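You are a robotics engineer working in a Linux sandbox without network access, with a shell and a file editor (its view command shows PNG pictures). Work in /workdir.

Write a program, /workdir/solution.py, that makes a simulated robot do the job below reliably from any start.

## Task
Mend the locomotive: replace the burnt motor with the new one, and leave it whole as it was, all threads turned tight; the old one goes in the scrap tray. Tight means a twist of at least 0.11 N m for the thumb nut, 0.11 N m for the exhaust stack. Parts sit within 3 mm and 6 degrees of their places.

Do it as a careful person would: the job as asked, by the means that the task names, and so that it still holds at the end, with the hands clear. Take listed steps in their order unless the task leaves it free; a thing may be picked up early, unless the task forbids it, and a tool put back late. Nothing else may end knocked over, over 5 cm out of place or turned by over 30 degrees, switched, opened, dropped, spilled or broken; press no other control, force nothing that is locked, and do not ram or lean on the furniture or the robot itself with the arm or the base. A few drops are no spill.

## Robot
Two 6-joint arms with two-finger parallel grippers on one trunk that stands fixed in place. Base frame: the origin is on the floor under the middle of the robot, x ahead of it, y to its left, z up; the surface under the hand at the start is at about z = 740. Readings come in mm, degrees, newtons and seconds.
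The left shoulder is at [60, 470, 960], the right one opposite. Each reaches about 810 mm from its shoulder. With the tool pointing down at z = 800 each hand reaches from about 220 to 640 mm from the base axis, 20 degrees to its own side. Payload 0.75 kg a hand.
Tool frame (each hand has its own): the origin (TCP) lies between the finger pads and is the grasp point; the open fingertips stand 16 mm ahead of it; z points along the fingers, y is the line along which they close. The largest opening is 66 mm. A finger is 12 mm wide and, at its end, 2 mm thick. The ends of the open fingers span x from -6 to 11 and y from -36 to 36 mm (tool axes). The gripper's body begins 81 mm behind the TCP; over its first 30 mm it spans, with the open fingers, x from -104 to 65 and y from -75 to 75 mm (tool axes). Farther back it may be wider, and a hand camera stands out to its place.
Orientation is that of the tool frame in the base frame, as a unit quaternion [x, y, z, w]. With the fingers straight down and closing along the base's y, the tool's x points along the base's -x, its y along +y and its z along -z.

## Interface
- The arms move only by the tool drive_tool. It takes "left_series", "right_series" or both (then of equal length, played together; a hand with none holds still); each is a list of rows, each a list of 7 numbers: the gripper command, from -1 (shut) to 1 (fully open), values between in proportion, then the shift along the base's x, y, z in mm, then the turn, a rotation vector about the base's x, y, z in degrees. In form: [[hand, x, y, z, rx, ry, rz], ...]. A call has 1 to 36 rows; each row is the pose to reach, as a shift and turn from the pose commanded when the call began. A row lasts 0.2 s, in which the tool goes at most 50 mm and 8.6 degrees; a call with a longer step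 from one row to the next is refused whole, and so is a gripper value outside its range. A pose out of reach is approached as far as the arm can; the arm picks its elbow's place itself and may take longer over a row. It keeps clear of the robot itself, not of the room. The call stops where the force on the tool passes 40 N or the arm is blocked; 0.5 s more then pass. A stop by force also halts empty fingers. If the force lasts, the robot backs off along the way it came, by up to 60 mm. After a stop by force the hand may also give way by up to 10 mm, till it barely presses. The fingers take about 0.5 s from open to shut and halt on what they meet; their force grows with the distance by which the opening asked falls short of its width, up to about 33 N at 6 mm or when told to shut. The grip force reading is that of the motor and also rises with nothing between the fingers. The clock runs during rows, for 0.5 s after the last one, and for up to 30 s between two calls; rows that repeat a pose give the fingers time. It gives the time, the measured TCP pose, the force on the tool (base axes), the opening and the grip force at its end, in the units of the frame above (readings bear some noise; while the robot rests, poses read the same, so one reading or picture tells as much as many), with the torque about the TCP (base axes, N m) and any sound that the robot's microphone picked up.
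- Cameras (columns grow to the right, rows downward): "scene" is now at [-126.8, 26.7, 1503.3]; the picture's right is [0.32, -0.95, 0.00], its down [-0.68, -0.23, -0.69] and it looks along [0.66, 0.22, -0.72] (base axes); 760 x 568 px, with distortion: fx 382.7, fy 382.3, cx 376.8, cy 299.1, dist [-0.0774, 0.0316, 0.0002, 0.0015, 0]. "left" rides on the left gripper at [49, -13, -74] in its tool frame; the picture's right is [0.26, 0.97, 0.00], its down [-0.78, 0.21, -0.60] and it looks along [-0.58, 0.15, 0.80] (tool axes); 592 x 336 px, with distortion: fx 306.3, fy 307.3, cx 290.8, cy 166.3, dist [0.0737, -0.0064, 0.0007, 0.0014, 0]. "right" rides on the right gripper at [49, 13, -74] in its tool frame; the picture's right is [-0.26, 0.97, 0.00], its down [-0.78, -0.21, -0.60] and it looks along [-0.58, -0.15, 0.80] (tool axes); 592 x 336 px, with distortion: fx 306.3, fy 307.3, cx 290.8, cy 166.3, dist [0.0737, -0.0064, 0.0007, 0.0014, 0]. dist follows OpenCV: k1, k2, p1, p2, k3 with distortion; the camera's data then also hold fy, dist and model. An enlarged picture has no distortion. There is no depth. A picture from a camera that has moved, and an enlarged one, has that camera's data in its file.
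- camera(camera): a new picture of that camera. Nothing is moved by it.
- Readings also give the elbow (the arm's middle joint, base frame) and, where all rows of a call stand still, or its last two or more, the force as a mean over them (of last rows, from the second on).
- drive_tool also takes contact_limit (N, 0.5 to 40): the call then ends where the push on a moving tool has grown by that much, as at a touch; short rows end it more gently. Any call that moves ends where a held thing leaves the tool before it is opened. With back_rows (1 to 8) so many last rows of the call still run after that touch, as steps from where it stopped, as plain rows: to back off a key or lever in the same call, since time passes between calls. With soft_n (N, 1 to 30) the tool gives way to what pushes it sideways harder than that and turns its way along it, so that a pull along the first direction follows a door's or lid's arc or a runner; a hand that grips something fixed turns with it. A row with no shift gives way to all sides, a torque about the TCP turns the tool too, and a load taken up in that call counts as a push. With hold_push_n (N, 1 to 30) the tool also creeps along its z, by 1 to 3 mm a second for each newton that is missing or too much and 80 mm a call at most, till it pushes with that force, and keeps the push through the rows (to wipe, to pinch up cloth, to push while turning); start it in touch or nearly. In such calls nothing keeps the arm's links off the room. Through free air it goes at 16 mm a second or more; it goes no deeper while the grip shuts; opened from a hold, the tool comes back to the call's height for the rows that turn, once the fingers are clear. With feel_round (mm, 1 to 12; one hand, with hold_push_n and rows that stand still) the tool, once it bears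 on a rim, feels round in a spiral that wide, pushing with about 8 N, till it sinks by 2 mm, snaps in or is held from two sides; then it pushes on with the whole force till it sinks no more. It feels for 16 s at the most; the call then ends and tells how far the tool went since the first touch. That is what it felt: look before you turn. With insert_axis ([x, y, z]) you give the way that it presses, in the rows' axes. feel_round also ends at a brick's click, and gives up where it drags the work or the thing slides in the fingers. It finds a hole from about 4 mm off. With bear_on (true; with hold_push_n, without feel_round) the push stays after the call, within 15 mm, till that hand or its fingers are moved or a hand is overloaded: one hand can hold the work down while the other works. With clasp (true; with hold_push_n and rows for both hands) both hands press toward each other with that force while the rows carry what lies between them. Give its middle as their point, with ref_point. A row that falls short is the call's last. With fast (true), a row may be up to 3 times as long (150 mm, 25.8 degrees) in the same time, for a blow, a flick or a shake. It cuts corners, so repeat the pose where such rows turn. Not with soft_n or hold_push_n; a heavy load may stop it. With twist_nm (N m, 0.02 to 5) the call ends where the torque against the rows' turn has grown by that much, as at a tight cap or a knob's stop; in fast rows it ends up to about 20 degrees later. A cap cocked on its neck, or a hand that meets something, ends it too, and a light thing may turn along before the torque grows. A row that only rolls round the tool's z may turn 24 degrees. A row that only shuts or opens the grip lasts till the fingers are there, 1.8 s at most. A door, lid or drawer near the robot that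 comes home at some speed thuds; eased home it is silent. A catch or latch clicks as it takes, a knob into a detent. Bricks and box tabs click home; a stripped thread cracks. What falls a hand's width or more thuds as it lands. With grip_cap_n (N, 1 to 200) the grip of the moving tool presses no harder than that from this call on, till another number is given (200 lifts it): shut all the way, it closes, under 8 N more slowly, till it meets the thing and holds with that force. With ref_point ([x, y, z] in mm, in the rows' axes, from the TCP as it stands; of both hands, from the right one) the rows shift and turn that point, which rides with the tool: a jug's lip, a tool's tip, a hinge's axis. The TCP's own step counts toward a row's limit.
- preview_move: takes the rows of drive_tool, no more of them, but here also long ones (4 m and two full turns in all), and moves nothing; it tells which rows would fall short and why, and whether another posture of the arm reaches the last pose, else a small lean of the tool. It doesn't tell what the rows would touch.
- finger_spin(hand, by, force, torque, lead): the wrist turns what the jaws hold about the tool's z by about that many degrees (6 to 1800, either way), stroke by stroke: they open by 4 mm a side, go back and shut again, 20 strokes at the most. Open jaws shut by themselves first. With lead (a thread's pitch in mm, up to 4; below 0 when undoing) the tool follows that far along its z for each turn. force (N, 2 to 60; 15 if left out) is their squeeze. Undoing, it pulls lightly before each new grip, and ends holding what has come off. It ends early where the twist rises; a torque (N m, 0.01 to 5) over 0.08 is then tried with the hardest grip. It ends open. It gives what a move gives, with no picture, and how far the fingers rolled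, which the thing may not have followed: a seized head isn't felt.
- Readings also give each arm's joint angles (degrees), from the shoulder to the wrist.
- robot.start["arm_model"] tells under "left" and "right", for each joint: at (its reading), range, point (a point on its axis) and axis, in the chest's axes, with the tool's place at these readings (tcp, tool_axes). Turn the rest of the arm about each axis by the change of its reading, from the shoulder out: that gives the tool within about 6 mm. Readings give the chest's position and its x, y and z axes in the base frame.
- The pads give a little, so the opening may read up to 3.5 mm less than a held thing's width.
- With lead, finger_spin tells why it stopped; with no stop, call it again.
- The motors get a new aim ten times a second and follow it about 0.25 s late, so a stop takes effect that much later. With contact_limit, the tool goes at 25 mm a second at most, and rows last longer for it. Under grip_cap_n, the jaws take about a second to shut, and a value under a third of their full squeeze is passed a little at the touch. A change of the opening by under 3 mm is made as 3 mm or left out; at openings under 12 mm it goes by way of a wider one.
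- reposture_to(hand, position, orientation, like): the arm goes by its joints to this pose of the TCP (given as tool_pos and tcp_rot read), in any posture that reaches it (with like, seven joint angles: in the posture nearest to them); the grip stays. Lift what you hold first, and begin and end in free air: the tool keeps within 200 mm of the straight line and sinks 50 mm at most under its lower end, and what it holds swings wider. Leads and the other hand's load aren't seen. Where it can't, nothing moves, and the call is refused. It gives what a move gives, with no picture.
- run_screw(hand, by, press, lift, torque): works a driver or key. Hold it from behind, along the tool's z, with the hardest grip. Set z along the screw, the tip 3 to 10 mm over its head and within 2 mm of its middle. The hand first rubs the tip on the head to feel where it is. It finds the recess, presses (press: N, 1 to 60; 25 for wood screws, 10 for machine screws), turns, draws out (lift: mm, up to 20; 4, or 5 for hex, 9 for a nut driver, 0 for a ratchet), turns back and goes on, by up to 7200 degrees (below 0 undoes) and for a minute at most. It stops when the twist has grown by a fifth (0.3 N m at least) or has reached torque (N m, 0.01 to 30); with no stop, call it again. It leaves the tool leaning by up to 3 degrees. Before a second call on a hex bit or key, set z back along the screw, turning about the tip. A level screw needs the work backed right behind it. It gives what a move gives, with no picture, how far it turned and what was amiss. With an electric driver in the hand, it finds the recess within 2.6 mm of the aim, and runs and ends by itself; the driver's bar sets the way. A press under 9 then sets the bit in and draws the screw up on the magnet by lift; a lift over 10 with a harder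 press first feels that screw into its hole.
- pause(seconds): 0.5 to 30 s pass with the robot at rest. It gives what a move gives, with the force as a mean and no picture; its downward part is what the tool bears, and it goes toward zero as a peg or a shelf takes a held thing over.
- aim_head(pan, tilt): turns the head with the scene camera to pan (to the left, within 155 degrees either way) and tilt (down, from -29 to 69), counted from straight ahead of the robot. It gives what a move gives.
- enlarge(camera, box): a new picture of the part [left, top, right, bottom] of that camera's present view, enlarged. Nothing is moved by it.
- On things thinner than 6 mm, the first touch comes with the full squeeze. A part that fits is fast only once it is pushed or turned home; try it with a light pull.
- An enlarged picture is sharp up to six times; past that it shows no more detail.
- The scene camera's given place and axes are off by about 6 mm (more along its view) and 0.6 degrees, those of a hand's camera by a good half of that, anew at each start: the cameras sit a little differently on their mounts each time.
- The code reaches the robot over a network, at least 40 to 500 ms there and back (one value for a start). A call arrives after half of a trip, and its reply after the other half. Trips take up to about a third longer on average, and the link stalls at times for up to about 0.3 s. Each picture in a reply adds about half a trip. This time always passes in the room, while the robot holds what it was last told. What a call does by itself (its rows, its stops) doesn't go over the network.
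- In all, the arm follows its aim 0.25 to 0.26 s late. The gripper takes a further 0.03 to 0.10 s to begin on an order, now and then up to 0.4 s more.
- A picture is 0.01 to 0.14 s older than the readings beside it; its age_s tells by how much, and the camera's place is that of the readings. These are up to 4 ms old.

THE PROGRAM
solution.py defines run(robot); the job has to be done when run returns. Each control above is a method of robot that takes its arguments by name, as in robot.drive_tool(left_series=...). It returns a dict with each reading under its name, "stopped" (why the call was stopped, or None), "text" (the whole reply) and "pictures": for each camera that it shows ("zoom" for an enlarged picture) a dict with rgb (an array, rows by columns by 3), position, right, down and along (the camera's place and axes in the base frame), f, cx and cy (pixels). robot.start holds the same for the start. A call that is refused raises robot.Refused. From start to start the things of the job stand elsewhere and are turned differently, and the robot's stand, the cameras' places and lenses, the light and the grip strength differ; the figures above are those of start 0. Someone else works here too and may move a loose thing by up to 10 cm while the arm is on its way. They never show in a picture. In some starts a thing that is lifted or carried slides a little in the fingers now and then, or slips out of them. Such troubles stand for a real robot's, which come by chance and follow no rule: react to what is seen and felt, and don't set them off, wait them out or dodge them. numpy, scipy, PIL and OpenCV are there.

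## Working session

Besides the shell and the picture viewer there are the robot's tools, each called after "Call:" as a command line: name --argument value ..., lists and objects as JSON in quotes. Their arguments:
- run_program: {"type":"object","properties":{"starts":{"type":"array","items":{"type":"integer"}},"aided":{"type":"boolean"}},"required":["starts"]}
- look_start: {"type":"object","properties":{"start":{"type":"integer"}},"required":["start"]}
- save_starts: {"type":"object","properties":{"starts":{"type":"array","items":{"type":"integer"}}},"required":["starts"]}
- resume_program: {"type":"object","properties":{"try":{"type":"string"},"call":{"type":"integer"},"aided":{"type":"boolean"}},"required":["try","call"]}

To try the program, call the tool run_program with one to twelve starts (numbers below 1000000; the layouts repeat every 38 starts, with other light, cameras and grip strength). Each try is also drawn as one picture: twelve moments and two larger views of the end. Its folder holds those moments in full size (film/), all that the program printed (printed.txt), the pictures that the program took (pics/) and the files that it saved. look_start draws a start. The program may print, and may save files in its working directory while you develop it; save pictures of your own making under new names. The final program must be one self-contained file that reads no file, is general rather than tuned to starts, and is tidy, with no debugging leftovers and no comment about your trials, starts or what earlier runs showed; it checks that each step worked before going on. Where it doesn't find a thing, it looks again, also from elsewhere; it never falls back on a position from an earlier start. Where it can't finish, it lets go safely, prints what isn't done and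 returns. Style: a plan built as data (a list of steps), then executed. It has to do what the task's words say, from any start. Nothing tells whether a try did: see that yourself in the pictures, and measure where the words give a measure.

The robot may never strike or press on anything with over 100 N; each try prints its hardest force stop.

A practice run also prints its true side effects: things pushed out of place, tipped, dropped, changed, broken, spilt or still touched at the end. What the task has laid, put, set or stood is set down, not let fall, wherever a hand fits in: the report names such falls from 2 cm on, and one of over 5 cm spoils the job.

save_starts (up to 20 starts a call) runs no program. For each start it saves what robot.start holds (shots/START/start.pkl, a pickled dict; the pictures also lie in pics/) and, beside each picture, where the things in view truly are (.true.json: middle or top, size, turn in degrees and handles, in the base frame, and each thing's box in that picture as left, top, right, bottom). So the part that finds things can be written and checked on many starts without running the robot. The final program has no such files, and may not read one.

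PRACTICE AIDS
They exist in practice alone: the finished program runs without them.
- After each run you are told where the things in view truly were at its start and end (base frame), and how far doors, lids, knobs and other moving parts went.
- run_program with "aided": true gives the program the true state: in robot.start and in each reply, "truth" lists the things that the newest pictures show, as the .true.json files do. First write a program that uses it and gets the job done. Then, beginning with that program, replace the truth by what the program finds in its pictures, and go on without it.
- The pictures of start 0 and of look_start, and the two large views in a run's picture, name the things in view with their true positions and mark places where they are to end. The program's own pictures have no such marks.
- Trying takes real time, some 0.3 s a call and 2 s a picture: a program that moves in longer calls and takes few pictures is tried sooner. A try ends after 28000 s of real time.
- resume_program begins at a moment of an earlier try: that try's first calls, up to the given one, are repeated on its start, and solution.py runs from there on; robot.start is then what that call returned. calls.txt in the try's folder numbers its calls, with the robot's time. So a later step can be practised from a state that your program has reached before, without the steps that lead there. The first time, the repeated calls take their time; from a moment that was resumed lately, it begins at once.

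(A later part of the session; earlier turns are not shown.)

View /tmp/m.png

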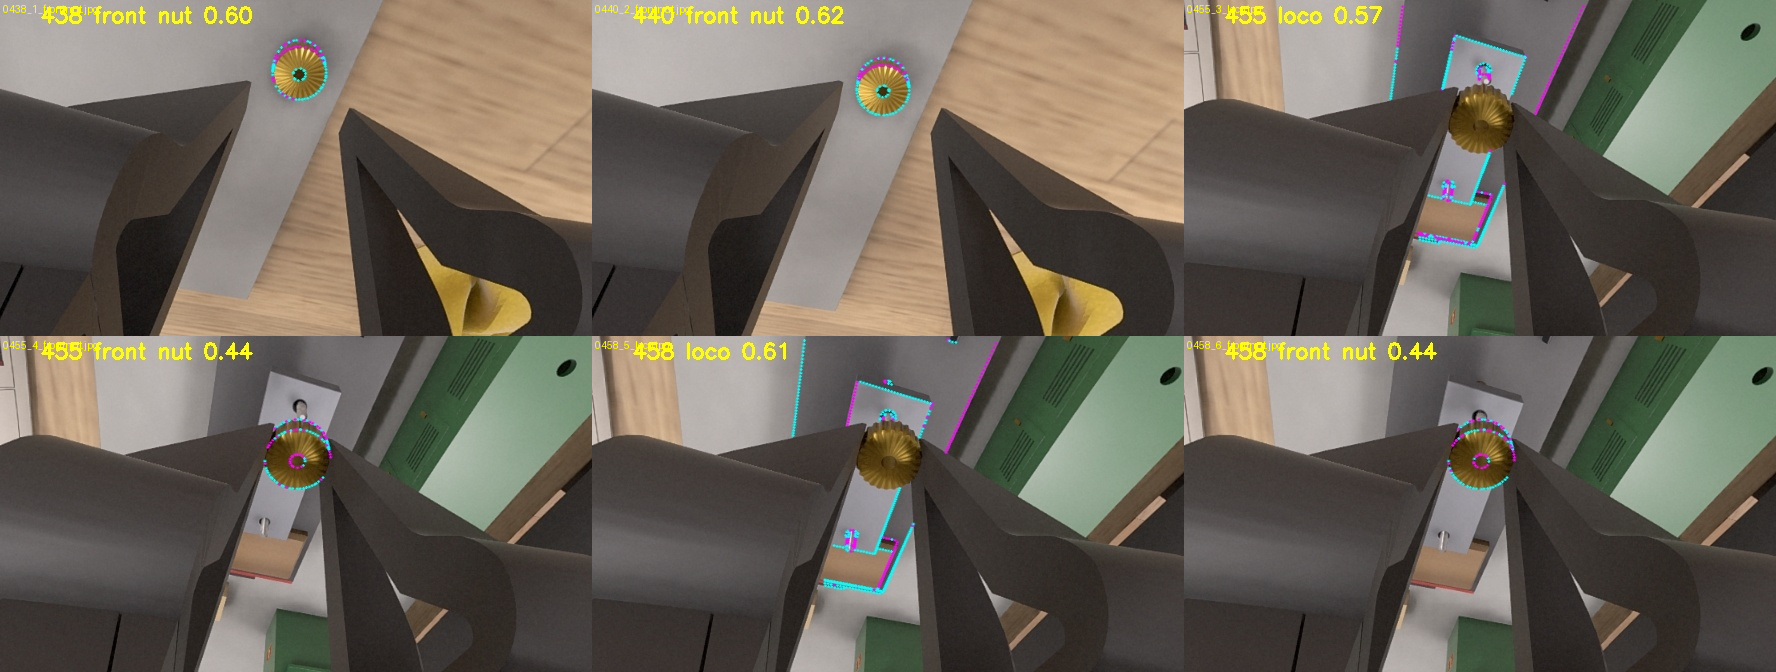

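View /tmp/f.png

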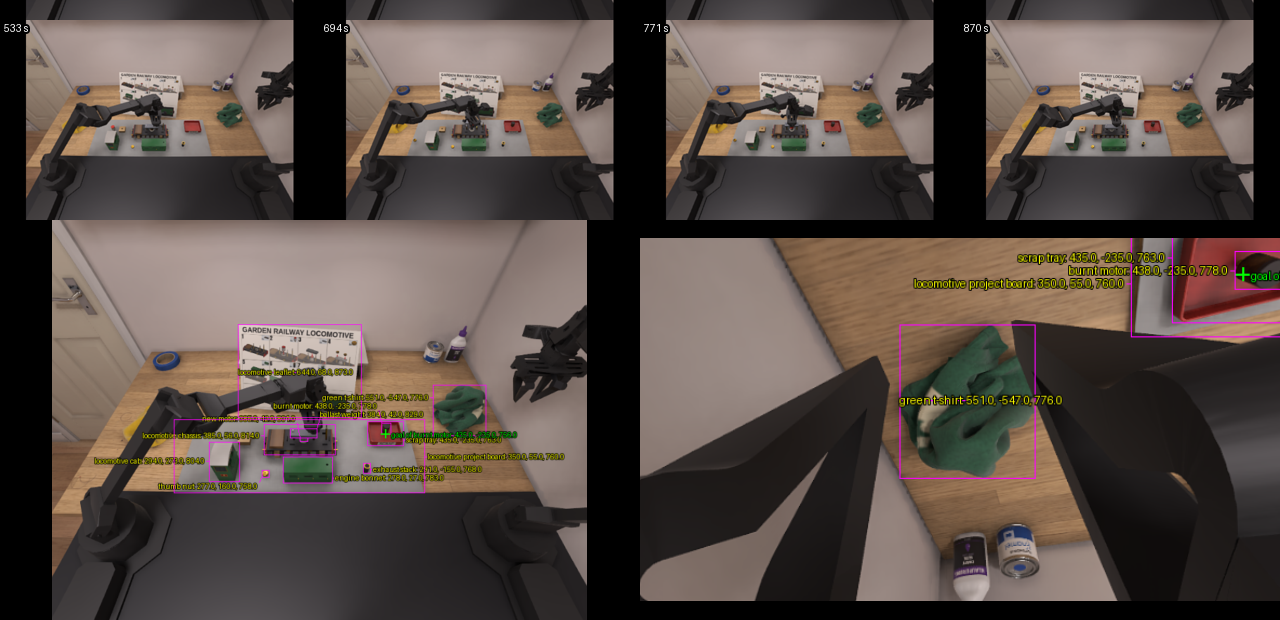

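```bash
cd /workdir; wc -l dev/*.py; cat solution.py
```

```text
   268 dev/arm.py
   241 dev/arm_old.py
    47 dev/ba.py
    16 dev/crop.py
    42 dev/dbg.py
    67 dev/ex.py
    40 dev/fing_ba.py
    97 dev/harness.py
    24 dev/in_ba.py
   410 dev/job.py
    26 dev/kin.py
    38 dev/lib0.py
    29 dev/loco_ba.py
    48 dev/model.py
    29 dev/model2.py
    13 dev/mont.py
    17 dev/off.py
   138 dev/parts.py
     7 dev/shots.py
    17 dev/t_find.py
    31 dev/t_plan.py
    10 dev/trace.py
   307 dev/vis.py
   231 dev/world.py
  2193 total
import sys; sys.path.insert(0,'/workdir/dev')
from harness import *
@guarded
def run(robot):
    R,M=begin(robot,'/workdir/runs/032_start11/s8.pkl'); steps(9,14)
```

```bash
cd /workdir/dev; cat job.py
```

```text
from world import *
import copy


# ---------------------------------------------------------------- ways to move

REACH, FULL_REACH = 585.0, 601.0        # from shoulder to wrist: with ease, and at most
PITCHES = [sign * pitch for pitch in (0, 6, 12, 18, 26, 34, 42, 50, 64, 78, 90) for sign in (1, -1)][1:]
STROKE = 147.0              # the last joint turns a thread from this angle to its opposite
TWIST = 0.2                 # N m


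def lattice(x, y, z, spacing):
    axes = [np.linspace(low, high, math.ceil((high - low) / spacing) + 1) for low, high in (x, y, z)]
    return np.stack(np.meshgrid(*axes), -1).reshape(-1, 3)


FINGER_POINTS = np.vstack([lattice(x, y, (z, z), 7) for z, x, y in (
    (16, (-0.5, 9.4), (0, 2)), (5, (-5, 12), (1, 7)), (-7, (-9, 14), (2, 12)), (-18, (-13, 17), (3, 17)),
    (-30, (-17, 19), (4, 22)), (-43, (-22, 25), (4, 46)), (-56, (-27, 27), (5, 46)), (-70, (-32, 26), (5, 45)))])
BODY_POINTS = np.vstack([lattice((-104, 65), (-75, 75), (z, z), 14) for z in (-81, -111)] + [lattice((30, 74), (-38, 38), (-74, -56), 18)])


def gripper_points(gap):
    return np.vstack([(FINGER_POINTS + (0, gap / 2, 0)) * (1, s, 1) for s in (-1, 1)] + [BODY_POINTS])


def box_distance(points, bounds):
    return np.linalg.norm(np.maximum(np.maximum(bounds[0] - points, points - bounds[1]), 0), axis=-1)


def turned(T, part):
    """The poses in which a part looks as it does at T."""
    return [T @ pose(rotation=rot((0, 0, yaw))) for yaw in part.likeness]


def rolled(grasp, angle):
    return grasp @ twist(np.r_[0, 0, 0, 0, 0, angle], PAD)


def rolling(T, centre, start, end, step):
    """The poses that T takes as it turns about a line along its z through the centre."""
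    angles = np.linspace(start, end, math.ceil(abs(end - start) / step) + 1)[1:]
    return [twist(np.r_[0, 0, 0, angle * T[:3, 2]], centre) @ T for angle in angles]


class Planner:
    """Chooses hands, grasps, resting places and ways."""

    def __init__(self, world):
        self.world = world

    def clearance(self, points, without=None):
        """How far each point is from the nearest thing."""
        distances = [box_distance(points, bounds) for bounds in FIXED_BOXES] + [box_distance(apply(self.world.hands[0].frame, points), TRUNK)]
        distances += [box_distance(apply(inv(T), points), PARTS[name].bounds) for name, T in self.world.at.items() if name != without]
        return np.min(distances, axis=0)

    def allows(self, hand, tool, name):
        """Whether the hand can open, close and lift the part at this pose."""
        part = PARTS[name]
        if abs(tool[2, 1]) > 0.25 or max(hand.stretch(tool), hand.stretch(raised(tool, part.lift))) > REACH:
            return False
        points = gripper_points(part.opening)
        if (self.clearance(apply(tool, points), name) < 0.01 + 0.08 * (16 - points[:, 2])).any():
            return False
        try:
            return abs(hand.joints_for(tool)[5]) < 165
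        except Trouble:
            return False

    def poses_allowed(self, hand, name, grasp, places):
        """Those poses of a part, at the first place that has any, in which the hand can hold it; the easiest first."""
        for place in places:
            poses = [T for T in turned(place, PARTS[name]) if self.allows(hand, T @ grasp, name)]
            if poses:
                return sorted(poses, key=lambda T: abs(hand.joints_for(T @ grasp)[5]))
        return []

    def transfer(self, name, source, places):
        """The hand, the most upright grasp (a tool pose in the part's frame) and the part's two poses for a move, or None."""
        part = PARTS[name]
        tilts = [math.degrees(math.acos(min(1, T[2, 2]))) for T in (source, places[0])]
        for pitch in sorted(PITCHES, key=lambda pitch: max(abs(abs(pitch) - tilt) for tilt in tilts)):
            for hand in sorted(self.world.hands, key=lambda hand: np.linalg.norm(hand.shoulder - source[:3, 3])):
                for spin in part.spins:
                    grasp = pose((0, 0, part.hold), downward(spin) @ rot((0, pitch, 0))) @ pose(-PAD)
                    starts = self.poses_allowed(hand, name, grasp, [source])
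                    ends = starts and self.poses_allowed(hand, name, grasp, places)
                    if ends:
                        return hand, grasp, starts[0], ends[0]
        return None

    def onto_stud(self, name, source):
        """The same for the move of a threaded part to its place, gripped for the first stroke."""
        hand, grasp = self.screwing(name)
        starts = self.poses_allowed(hand, name, rolled(grasp, -STROKE), [source])
        return (hand, rolled(grasp, -STROKE), starts[0], pose(PARTS[name].place)) if starts else None

    def stopover(self, name, plan_from):
        """A move to a resting pose on the board from which a plan can be made."""
        for spot in self.spots(name)[:60:4]:
            for T in resting_poses(PARTS[name]):
                move = plan_from(spot @ T) and self.transfer(name, self.world.at[name], [spot @ T])
                if move:
                    return move
        raise Trouble(f"no hand can move the {name}")

    def spots(self, name):
        """Places on the board for a part: the roomy ones first, and of those the near ones."""
        bounds = PARTS[name].bounds
        spots = lattice(np.add(BOARD_X, (12, -12)) - bounds[:, 0], np.add(BOARD_Y, (12, -12)) - bounds[:, 1], (BOARD_TOP, BOARD_TOP), 15)
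        others = [(FIXED_BOXES[1], 40), (FIXED_BOXES[2], 60 + 0.6 * bounds[1, 2])]
        for other, T in self.world.at.items():
            if other != name and other not in self.world.fitted:
                corners = apply(T, PARTS[other].shape.corners)
                tallest = max(bounds[1, 2], corners[:, 2].max() - BOARD_TOP)
                others.append((np.array([corners.min(0), corners.max(0)]), (60 if other in ("tray", "new motor") else 30) + 0.6 * tallest))
        room = np.min([box_distance(spots[:, :2], (area - bounds[::-1])[:, :2]) / wanted for area, wanted in others], axis=0)
        in_view = apply(self.world.hands[0].frame, spots)[:, 0] + bounds[0, 0] > TRUNK[1, 0] + 45
        cost = np.linalg.norm(spots - PARTS[name].place, axis=1) + 600 * np.maximum(1 - room, 0) + 0.5 * np.maximum(spots[:, 0], -60)
        return [pose(spots[k]) for k in np.argsort(cost) if room[k] > 0.35 and in_view[k]]

    def screwing(self, name):
        """The hand for a threaded part, and its grasp in the middle of a stroke: upright, or leant as far as reach asks."""
        part = PARTS[name]
        hand = min(self.world.hands, key=lambda hand: np.linalg.norm(hand.shoulder - part.place))
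        away = part.place - hand.shoulder
        for lean in np.arange(0, 15, 0.5):
            grasp = pose((0, 0, part.hold), downward(math.degrees(math.atan2(away[1], away[0]))) @ rot((0, -lean, 0))) @ pose(-PAD)
            if hand.stretch(raised(pose(part.place) @ grasp, part.entry + 2)) < FULL_REACH:
                return hand, grasp
        raise Trouble(f"no hand reaches the {name}")

    def way(self, hand, T):
        """The corners of the lowest way to T that goes up, across and down, clear of everything."""
        points = gripper_points(hand.gap)
        if self.world.held:
            _, name, grip = self.world.held
            points = np.vstack([points, apply(grip, lattice(*PARTS[name].bounds.T, 12))])
        start = hand.pose
        for level in np.arange(max(start[2, 3], T[2, 3]), 1150, 15):
            up, over = (raised(end, level - end[2, 3]) for end in (start, T))
            path = hand.line(hand.joints_for(up), over, 18)
            if all(self.clearance(apply(hand.pose_at(q), points)).min() > 12 for q in path):
                return [corner for corner, end in ((up, start), (over, T)) if corner[2, 3] > end[2, 3] + 2] + [T]
        raise Trouble("there is no clear way")

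    def viewpoint(self, hand, T, target):
        """The pose at or beside T from which the camera tells best where the target on the locomotive is."""
        view, rated = copy.copy(hand.last_view), []
        for shift in lattice((-65, 65), (-65, 65), (0, 0), 65):
            tool = pose(shift) @ T
            things = self.world.things(hand, tool)
            view.pose = tool @ hand.mount
            points, normal, _, _ = outline(view, list(things.values()), [k for k, name in enumerate(things) if name in self.world.loco], 10)
            J = jacobian(view, points, normal, target) if len(points) else np.zeros((0, 6))
            doubt = math.sqrt(np.trace(np.linalg.inv(J.T @ J / 9 + np.eye(6) / 9)[:3, :3]))
            rated.append((doubt + 0.003 * np.linalg.norm(shift) + 0.2 * max(0, hand.stretch(tool) - FULL_REACH), tool))
        return min(rated, key=lambda r: r[0])[1]


# ---------------------------------------------------------------- the work

class Mender:
    """The steps of the job."""

    def __init__(self, robot):
        self.hands = [Hand(robot, name) for name in ("left", "right")]
        self.world = World(robot, self.hands)
        self.planner = Planner(self.world)

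    def travel(self, hand, T):
        for corner in self.planner.way(hand, T):
            hand.move(corner)

    def rest_pose(self, hand):
        return inv(hand.frame) @ pose((330, 500 * hand.side, 1060), downward())

    def rest(self):
        for hand in self.hands:
            if np.linalg.norm(offset(hand.pose, self.rest_pose(hand))[:3]) > 40:
                self.travel(hand, self.rest_pose(hand))

    def get_ready(self):
        for hand in self.hands:
            hand.move(self.rest_pose(hand))
        self.world.find_loco()
        self.world.survey()
        for hand in self.hands:
            self.travel(hand, pose((-150, 210 * hand.side, 900), downward()))
            self.world.calibrate(hand)
            for x, y, z, yaw in ((-130, 110, 960, -30), (-90, 40, 950, 0)):
                hand.move(pose((x, y * hand.side, z), downward(yaw * hand.side)))
                self.world.take_bearings(hand)
            self.rest()

    # ---- pieces of the steps

    def take(self, hand, name, T, grasp):
        """Close the fingers on a part that is at T."""
        part, world = PARTS[name], self.world
        over = apply(T, part.shape.corners)[:, 2].max() - apply(T, (0, 0, part.hold))[2] + 26
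        hand.set_gap(part.opening)
        self.travel(hand, raised(T @ grasp, over))
        for _ in range(3):
            if name in world.fitted:
                world.take_bearings(hand)
            else:
                T = world.sight(hand, hand.view(), name, T, (4, 4, 2.5, 0.7, 0.7, 4))
                if T is None:
                    raise Trouble(f"the {name} is not where it was")
            miss = offset(hand.pose, raised(T @ grasp, over))
            if np.linalg.norm(miss[:2]) < 4 and np.linalg.norm(miss[3:]) < 1.2:
                break
            hand.move(raised(T @ grasp, over))
        goal = apply(T @ grasp, PAD)
        hand.ease(goal + (0, 0, over - 8), PAD, 1.0, 0.1)
        hand.plumb(goal, PAD, 7)
        self.close_on(hand, name, goal)
        world.at[name] = T

    def close_on(self, hand, name, goal):
        hand.ease(goal, PAD, 1.0, 0.5)
        hand.set_gap(0)
        if not -4 < hand.gap - PARTS[name].width < 1.5:
            raise Trouble(f"the fingers did not close on the {name}")

    def pick_up(self, hand, name, height):
        """Lift a gripped part straight up."""
        world = self.world
        world.held = hand, name, inv(hand.pose) @ world.at.pop(name)
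        world.fitted.discard(name)
        start = hand.pose
        hand.plumb(apply(start, PAD) + (0, 0, min(height, 16)), PAD, 6)
        hand.move(raised(start, height), 12)

    def release(self, T):
        """Let go of the held part, which rests at T, and rise clear of it."""
        hand, name, _ = self.world.held
        hand.set_gap(PARTS[name].opening)
        self.world.held, self.world.at[name] = None, T
        self.rise(hand, name)

    def rise(self, hand, name):
        start = hand.pose
        height = apply(self.world.at[name], PARTS[name].shape.corners)[:, 2].max() - apply(start, PAD)[2] + 26
        hand.move(raised(start, height), 10)

    def fetch(self, name, plan_from):
        """Pick up a part as planned from where it is, if need be by way of a stopover; returns its planned end pose."""
        for _ in range(3):
            plan = plan_from(self.world.at[name])
            hand, grasp, start, end = plan or self.planner.stopover(name, plan_from)
            height = PARTS[name].lift if name in self.world.fitted else 25
            self.take(hand, name, start, grasp)
            self.pick_up(hand, name, height)
            if plan:
                return end
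            self.set_down(end)
            self.rest()
            self.world.survey()
        raise Trouble(f"the {name} does not lie right for any hand")

    def set_down(self, T, onto=None):
        """Stand the held part at T, on the board or on a loose thing."""
        world = self.world
        hand, name, grip = world.held
        self.travel(hand, raised(T @ inv(grip), 30))
        view = hand.view()
        world.sight_held(view)
        if onto and world.sight(hand, view, onto, world.at[onto], (4, 4, 2.5, 0.7, 0.7, 4)) is None:
            raise Trouble(f"the {onto} is not where it was")
        grip = world.held[2]
        hand.move(raised(T @ inv(grip), 7), 8)
        hand.press(3, 1.2)
        if (hand.pose @ grip)[2, 3] > T[2, 3] + 5:
            raise Trouble(f"the {name} does not come down")
        self.release(T)

    def stroke(self, hand, name, angle, step=17.0, **options):
        """Turn the gripped part about its thread; positive angles tighten."""
        hand.sweep(rolling(hand.pose, np.add(PARTS[name].place, (0, 0, PARTS[name].hold)), 0, angle, step), **options)

    def regrip(self, hand, name, grasp, angle):
        """Take a new grip of a threaded part, rolled by this angle from the middle of the stroke; the fingers go back over it."""
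        T = raised(pose(PARTS[name].place) @ grasp, 0.8)
        hand.set_gap(PARTS[name].opening)
        back = rolling(raised(T, 18), apply(raised(T, 18), PAD), rotvec(inv(T) @ hand.pose)[2], angle, 24)
        hand.sweep([raised(hand.pose, up) for up in (10, 18)] + back + [raised(back[-1], -down) for down in (0, 7, 13, 18)])
        self.close_on(hand, name, apply(T, PAD))

    def unscrew(self, hand, name, grasp):
        """Turn a threaded part till it is free of its stud."""
        part = PARTS[name]
        self.take(hand, name, pose(part.place), rolled(grasp, STROKE))
        count = math.ceil(part.thread / (2 * STROKE))
        for _ in range(count):
            self.stroke(hand, name, -part.thread / count)
            self.regrip(hand, name, grasp, STROKE)
        for _ in range(6):
            self.stroke(hand, name, -2 * STROKE)
            if self.comes_off(hand, name):
                return
            self.regrip(hand, name, grasp, STROKE)
        raise Trouble(f"the {name} does not come off")

    def tighten(self, hand, name, grasp):
        """Turn a threaded part on till it resists."""
        for _ in range(14):
            self.stroke(hand, name, 2 * STROKE, twist_nm=TWIST)
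            if hand.stopped:
                return
            self.regrip(hand, name, grasp, -STROKE)
        raise Trouble(f"the {name} does not come tight")

    def seat(self, T):
        """Bring the held part down onto its place, where its pose is T."""
        world = self.world
        hand, name, grip = world.held
        part = PARTS[name]
        key = apply(T, part.key)
        self.travel(hand, self.planner.viewpoint(hand, raised(T @ inv(grip), part.lift), key))
        world.sight_held(world.take_bearings(hand))
        hand.move(raised(T @ inv(world.held[2]), part.lift))
        hand.move(raised(T @ inv(world.held[2]), part.entry + 12), 12)
        world.sight_held(world.take_bearings(hand, needed=False))
        point = apply(world.held[2], part.key)
        hand.ease(key + (0, 0, part.entry + 5), point, 0.35, 0.1)
        rest = 4.5 if part.thread else 0
        hand.plumb(key + (0, 0, rest + 1), point, 3.5)
        hand.press(4, 1.2)
        if apply(hand.pose, point)[2] > key[2] + rest + 2.5:
            hand.press(6, 1.2, feel_round=3)
        if apply(hand.pose, point)[2] > key[2] + rest + 2.5:
            raise Trouble(f"the {name} does not go home")

    def comes_off(self, hand, name):
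        """Lift a little: whether the gripped part leaves the chassis behind. If not, it is set back."""
        part, world = PARTS[name], self.world
        start, T = apply(hand.pose, PAD), raised(pose(part.place), 4.5)
        del world.at[name]
        world.fitted.discard(name)
        world.held = hand, name, inv(hand.pose) @ T
        hand.plumb(start + (0, 0, 7), PAD, 3.5)
        view = hand.view()
        world.sight_held(view)
        foot = inv(world.sight_loco(hand, view).motion) @ hand.pose @ world.held[2]
        if foot[2, 3] > part.place[2] + 7.5:
            world.at[name], world.held = hand.pose @ world.held[2], None
            return True
        hand.plumb(start, PAD, 3.5)
        world.at[name], world.held = pose(part.place), None
        world.fitted.add(name)
        return False

    # ---- the steps

    def set_aside(self, name):
        part, spots = PARTS[name], self.planner.spots(name)
        if part.thread:
            hand, grasp = self.planner.screwing(name)
            end = self.planner.poses_allowed(hand, name, rolled(grasp, -STROKE), spots)[0]
            self.unscrew(hand, name, grasp)
            self.pick_up(hand, name, part.lift)
        else:
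            end = self.fetch(name, lambda source: self.planner.transfer(name, source, spots))
        self.set_down(end)

    def scrap(self, name):
        places = [self.world.at["tray"] @ pose((0, 0, TRAY_FLOOR))]
        self.set_down(self.fetch(name, lambda source: self.planner.transfer(name, source, places)), "tray")
        self.rest()
        self.world.check_scrapped(name)

    def put_on(self, name):
        end = self.fetch(name, lambda source: self.planner.transfer(name, source, [pose(PARTS[name].place)]))
        self.seat(end)
        self.release(end)
        self.rest()
        self.world.check_fitted(name)

    def screw_on(self, name):
        hand, grasp = self.planner.screwing(name)
        place = self.fetch(name, lambda source: self.planner.onto_stud(name, source))
        self.seat(place)
        self.world.held, self.world.at[name] = None, place
        self.tighten(hand, name, grasp)
        hand.set_gap(PARTS[name].opening)
        self.rise(hand, name)
        self.rest()
        self.world.check_fitted(name)


PLAN = [
    (Mender.set_aside, "cab"),
    (Mender.set_aside, "stack"),
    (Mender.set_aside, "bonnet"),
    (Mender.set_aside, "rear nut"),
    (Mender.set_aside, "front nut"),
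    (Mender.set_aside, "ballast"),
    (Mender.scrap, "burnt motor"),
    (Mender.put_on, "new motor"),
    (Mender.put_on, "ballast"),
    (Mender.screw_on, "front nut"),
    (Mender.screw_on, "rear nut"),
    (Mender.put_on, "bonnet"),
    (Mender.screw_on, "stack"),
    (Mender.put_on, "cab"),
]
```

```bash
cd /workdir/dev; cat arm.py
```

```text
from vis import *


# ---------------------------------------------------------------- arms

JOINTS = [0, 1, 3, 4, 5, 6]
CREEP = np.array([0.04, 0.04, 0.12, 0.4, 0.45, 0.04])      # share of its play that a joint makes up in one call
ERROR_SPREAD = np.array([0.7, 0.7, 0.7, 2.0, 1.6, 3.5, 8.0, 8.0, 4.0])
OPEN_GAP = 66.0
MISHAPS = ("force on the tool", "left the tool", "blocked")
PAD = np.array([3.5, 0.0, 10.0])                            # the point of the tool between the middles of the pads


class Trouble(Exception):
    """A step did not go as it should."""


def downward(yaw=0.0, lean=(0, 0, 0)):
    """The tool pointing down, turned by yaw about the vertical and then leant by a rotation vector."""
    return rot(lean) @ rot((0, 0, yaw)) @ np.diag([-1.0, 1.0, -1.0])


def raised(T, height):
    return pose((0, 0, height)) @ T


class Chain:
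    """The joints of one arm, from the robot's own model."""

    def __init__(self, start, name):
        model = start["arm_model"][name]
        chest = pose(start["chest position"], np.array(start["chest axes"]).T)
        self.zero = np.array(model["at"])[JOINTS]
        self.limits = np.array(model["range"])[JOINTS].T
        self.points = apply(chest, np.array(model["point"])[JOINTS])
        axes = np.array(model["axis"])[JOINTS] @ chest[:3, :3].T
        self.axes = axes / np.linalg.norm(axes, axis=1, keepdims=True)
        self.tool = chest @ pose(model["tcp"], Rotation.from_matrix(np.array(model["tool_axes"]).T).as_matrix())
        self.wrist = apply(inv(self.tool), self.points[4])
        self.length = np.linalg.norm(self.points[2] - self.points[1]) + np.linalg.norm(self.points[4] - self.points[2])

    def forward(self, q):
        """The tool's pose, and its shift and turn for one degree of each joint."""
        T, axes, points = np.eye(4), [], []
        for axis, point, angle in zip(self.axes, self.points, q - self.zero):
            axes.append(T[:3, :3] @ axis)
            points.append(apply(T, point))
            T = T @ twist(np.r_[0, 0, 0, axis * angle], point)
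        T = T @ self.tool
        axes = np.array(axes)
        return T, np.vstack([np.radians(np.cross(axes, T[:3, 3] - points)).T, axes.T])

    def stretch(self, T):
        """How far the wrist is from the shoulder with the tool at T."""
        return np.linalg.norm(apply(T, self.wrist) - self.points[1])

    def within_reach(self, T):
        """T, drawn toward the shoulder as far as the arm's length asks."""
        arm = apply(T, self.wrist) - self.points[1]
        return pose(arm * min(0, (self.length - 1.5) / np.linalg.norm(arm) - 1)) @ T

    def inverse(self, T, q):
        """The joint angles near q for this pose."""
        if self.stretch(T) < self.length - 0.2:
            for _ in range(40):
                now, J = self.forward(q)
                step = np.linalg.solve(J.T @ J + 1e-3 * np.eye(6), J.T @ offset(now, T))
                q = q + step * min(1, 12 / (np.abs(step).max() + 1e-9))
                q[2] = max(q[2], 14.0)
                if np.abs(step).max() < 2e-3:
                    return q
        raise Trouble("a pose is out of reach")


class Hand:
    """One arm. Its poses are true poses in the work frame; what its camera sees of the work keeps them true."""

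    def __init__(self, robot, name):
        self.robot, self.name = robot, name
        self.side = 1 if name == "left" else -1
        self.chain = Chain(robot.start, name)
        self.frame = np.eye(4)              # the work frame in the base frame
        axes = np.array([[0.2555, 0.9668, 0.0005], [-0.7757, 0.205, -0.5968], [-0.577, 0.1524, 0.8024]])
        axes *= np.outer((self.side, 1, 1), (1, self.side, 1))
        self.stated_mount = self.mount = pose((49, -13 * self.side, -74.2), Rotation.from_matrix(axes.T).as_matrix())
        self.error = np.zeros(9)            # joint offsets, then a shift
        self.doubt = np.diag(ERROR_SPREAD ** 2)
        self.slack = np.zeros(6)            # where each command lies within its joint's play
        self.grip = 1.0
        self.stopped = self.last_view = None
        self.q = np.array(robot.start[name + "_joint angles"])[JOINTS]
        self.read(robot.start)

    def read(self, reply):
        reading = pose(reply[self.name + "_tool_pos"], Rotation.from_quat(reply[self.name + "_tcp_rot"]).as_matrix())
        q = np.array(reply[self.name + "_joint angles"])[JOINTS]
        T, J = self.chain.forward(q)
        weighted = J.T * [4, 4, 4, 1, 1, 1]
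        q = q + np.linalg.solve(weighted @ J + np.eye(6), weighted @ offset(T, reading))
        travel = min(np.linalg.norm((q - self.q)[:5]) + 0.2 * abs(q[5] - self.q[5]), 40)
        self.doubt = self.doubt + np.diag(np.r_[[0.001] * 6, [0.03] * 3] * travel)
        self.q = q
        self.gap = reply[self.name + "_finger_gap"]

    def view(self):
        """A picture of the hand's camera."""
        view = self.last_view = View(self.robot.camera(camera=self.name)["pictures"][self.name])
        self.q = self.chain.inverse(view.pose @ inv(self.stated_mount), self.q)
        view.pose = self.pose @ self.mount
        return view

    def pose_at(self, q):
        return inv(self.frame) @ pose(self.error[6:]) @ self.chain.forward(q + self.error[:6])[0]

    @property
    def pose(self):
        return self.pose_at(self.q)

    @property
    def shoulder(self):
        return apply(inv(self.frame), self.chain.points[1] + self.error[6:])

    def stretch(self, T):
        return np.linalg.norm(apply(T, self.chain.wrist) - self.shoulder)

    def joints_for(self, T):
        """The joint readings for a pose, drawn in to the arm's reach."""
        T = self.chain.within_reach(pose(-self.error[6:]) @ self.frame @ T)
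        q = self.chain.inverse(T, self.q + self.error[:6]) - self.error[:6]
        q[5] = (q[5] + 180) % 360 - 180
        if (q < self.chain.limits[0] + 2).any() or (q > self.chain.limits[1] - 2).any():
            raise Trouble("a pose is past a joint's limit")
        return q

    def sensitivity(self):
        """How the tool's shift and turn depend on the errors."""
        return np.kron(np.eye(2), self.frame[:3, :3].T) @ np.c_[self.chain.forward(self.q + self.error[:6])[1], np.eye(6)[:, :3]]

    def spread(self):
        """How unsure the tool's shift and turn are."""
        H = self.sensitivity()
        return np.sqrt(np.diag(H @ self.doubt @ H.T))

    def learn(self, T, info):
        """Take in that the tool is seen at T; info weighs the shift and turn about the TCP."""
        noise = np.linalg.inv(info + 1e-4 * np.eye(6)) + np.diag([0.1] * 3 + [0.05] * 3) ** 2
        H = self.sensitivity()
        gain = self.doubt @ H.T @ np.linalg.inv(H @ self.doubt @ H.T + noise)
        goal = twist(H @ gain @ offset(self.pose, T), self.pose[:3, 3]) @ self.pose
        for aim in (T, goal):
            self.error += gain @ offset(self.pose, aim)
        self.doubt = self.doubt - gain @ H @ self.doubt

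    def friction(self, q):
        """For each joint: its command less its reading without friction, and how far friction holds it back (degrees)."""
        reach = 0.306 * math.sin(math.radians(q[1] + 11.2)) + 0.3 * math.sin(math.radians(q[1] + q[2]))
        return np.array([0, -0.15 - 2.05 * reach, -0.55, 0, 0, 0]), np.array([0.33, 0.2 + 1.2 * reach, 0.55, 0.2, 0.24, 0.32])

    def drive(self, rows, slack, **options):
        """Run the rows, and note where the commands now lie in their play; slack is where they would if no joint had moved."""
        before = self.q
        reply = self.robot.drive_tool(**{self.name + "_series": [[self.grip, *map(float, row)] for row in rows]}, **options)
        self.read(reply)
        went = self.q - before
        sag, play = self.friction(self.q)
        edge = play * (1 - CREEP)
        sliding = (np.abs(went) > CREEP * play + 0.1) & (went * (slack - went) > -0.1 * np.abs(went))
        self.slack = np.where(sliding, np.sign(went) * edge, np.clip(slack - went, -edge, edge))
        why = reply["stopped"] or ""
        if "now the measured" in why:
            self.slack = np.clip(-sag, -edge, edge)
        if any(mishap in why for mishap in MISHAPS):
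            raise Trouble(why)
        return reply

    def follow(self, path, **options):
        """Drive along joint readings; each joint that is to move gets its play on top. Returns how many of them one call took."""
        at, slack, rows, count = self.q, self.slack, [], 0
        origin = last = self.chain.forward(at + self.friction(at)[0] + slack)[0]
        for q in path:
            sag, play = self.friction(q)
            lead = np.where(np.abs(q - at) > 0.1, np.sign(q - at) * play * (1 - CREEP), np.clip(slack + q - at, -play, play))
            T = self.chain.forward(q + sag + lead)[0]
            step = offset(last, T)
            parts = math.ceil(max(np.linalg.norm(step[:3]) / 49, np.linalg.norm(step[3:]) / (25.6 if options.get("fast") else 8.55), 1e-9))
            if len(rows) + parts > 36:
                break
            rows += [offset(origin, twist(step * (k + 1) / parts, last[:3, 3]) @ last) for k in range(parts)]
            at, slack, last, count = q, lead, T, count + 1
        self.stopped = self.drive(rows, at - self.q + slack, **options)["stopped"]
        if not self.stopped:
            self.slack = np.where(np.abs(at - self.q) < 1.5, 0.5 * (slack + np.clip(slack + at - self.q, -play, play)), self.slack)
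        return count

    def line(self, q, T, step=35.0, turn=7.0):
        """Joint readings along the straight way from q to T; the last joint turns the way round that its range allows."""
        goal = self.joints_for(T)
        start, end = (self.chain.forward(np.r_[joints[:5], 0])[0] for joints in (q, goal))
        way, first, roll = offset(start, end), q[5], goal[5] - q[5]
        swing = np.linalg.norm(way[3:] + (0, 0, self.side * roll))
        count = math.ceil(max(np.linalg.norm(way[:3]) / step, swing / turn, abs(roll) / 12, 1e-9))
        q, path = np.r_[q[:5], 0], []
        for share in np.arange(1, count + 1) / count:
            q = self.chain.inverse(self.chain.within_reach(twist(way * share, start[:3, 3]) @ start), q)
            path.append(np.r_[q[:5], q[5] + first + share * roll])
        return path

    def move(self, T, step=35.0):
        """Go straight to T, by at most `step` in each row."""
        path = self.line(self.q, T, step)
        while path:
            path = path[self.follow(path):]

    def shift(self, way, step=4.0):
        """Shift the command (base axes) without turning it; friction is not made up for."""
        way = np.r_[way, 0, 0, 0]
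        count = min(36, math.ceil(np.linalg.norm(way) / step + 1e-9))
        change = np.linalg.solve(self.chain.forward(self.q)[1], way)
        self.drive([way * (k + 1) / count for k in range(count)], self.slack + change)

    def steer(self, goal, point, depth=0.4):
        """One short shift that takes a point of the tool to the goal in spite of friction; depth weighs a miss in height.

        The arm takes turns only in coarse steps, so fine work is done with shifts alone.
        """
        T, J = self.chain.forward(self.q)
        lever = J[:3] + np.radians(np.cross(J[3:].T, T[:3, :3] @ point)).T
        changes = np.linalg.inv(J)[:, :3]
        way = self.frame[:3, :3] @ (goal - apply(self.pose, point))
        play = self.friction(self.q)[1]
        grid = np.stack(np.meshgrid(*[np.linspace(-1, 1, 11)] * 3), -1).reshape(-1, 3)
        best = way
        for span in (1.8, 0.5, 0.12, 0.03):
            tried = best + grid * span * (0.5, 1, 1) @ np.linalg.inv(changes[:3]).T
            slack = self.slack + tried @ changes.T
            went = slack - (1 - CREEP) * np.clip(slack, -play, play)
            miss = (went @ lever.T - way) * (1, 1, depth)
            taken_up = slack - went - self.slack
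            best = tried[np.argmin((miss ** 2).sum(1) + (taken_up[:, :3] ** 2) @ (0.15, 0.15, 0.3))]
        self.shift(best)

    def ease(self, goal, point, within=0.4, depth=0.25, tries=6):
        """Steer till a point of the tool is that near the goal."""
        for tried in range(tries):
            miss = apply(self.pose, point) - goal
            if np.linalg.norm(miss * (1, 1, depth)) < within:
                return
            if np.linalg.norm(miss * (1, 1, 0.5)) > (5 if tried else 12):
                raise Trouble("the hand is held off its aim")
            self.steer(goal, point, depth)

    def plumb(self, goal, point, step=5.0):
        """Take a point of the tool straight up or down to the goal."""
        height = apply(self.pose, point)[2] - goal[2]
        for rest in np.linspace(height, 0, math.ceil(abs(height) / step) + 1)[1:]:
            self.steer(goal + (0, 0, rest), point, 0.6)

    def press(self, force, seconds=2.0, **options):
        """Sink till the tool bears down with this force."""
        return self.drive([np.zeros(6)] * round(seconds / 0.2), self.slack, hold_push_n=force, insert_axis=[0, 0, -1], **options)

    def sweep(self, poses, **options):
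        """Pass through these poses in fast rows."""
        self.follow([self.joints_for(T) for T in poses], fast=True, **options)

    def set_gap(self, gap):
        self.grip = float(np.clip(2 * gap / OPEN_GAP - 1, -1, 1))
        self.drive([np.zeros(6)], self.slack)
```

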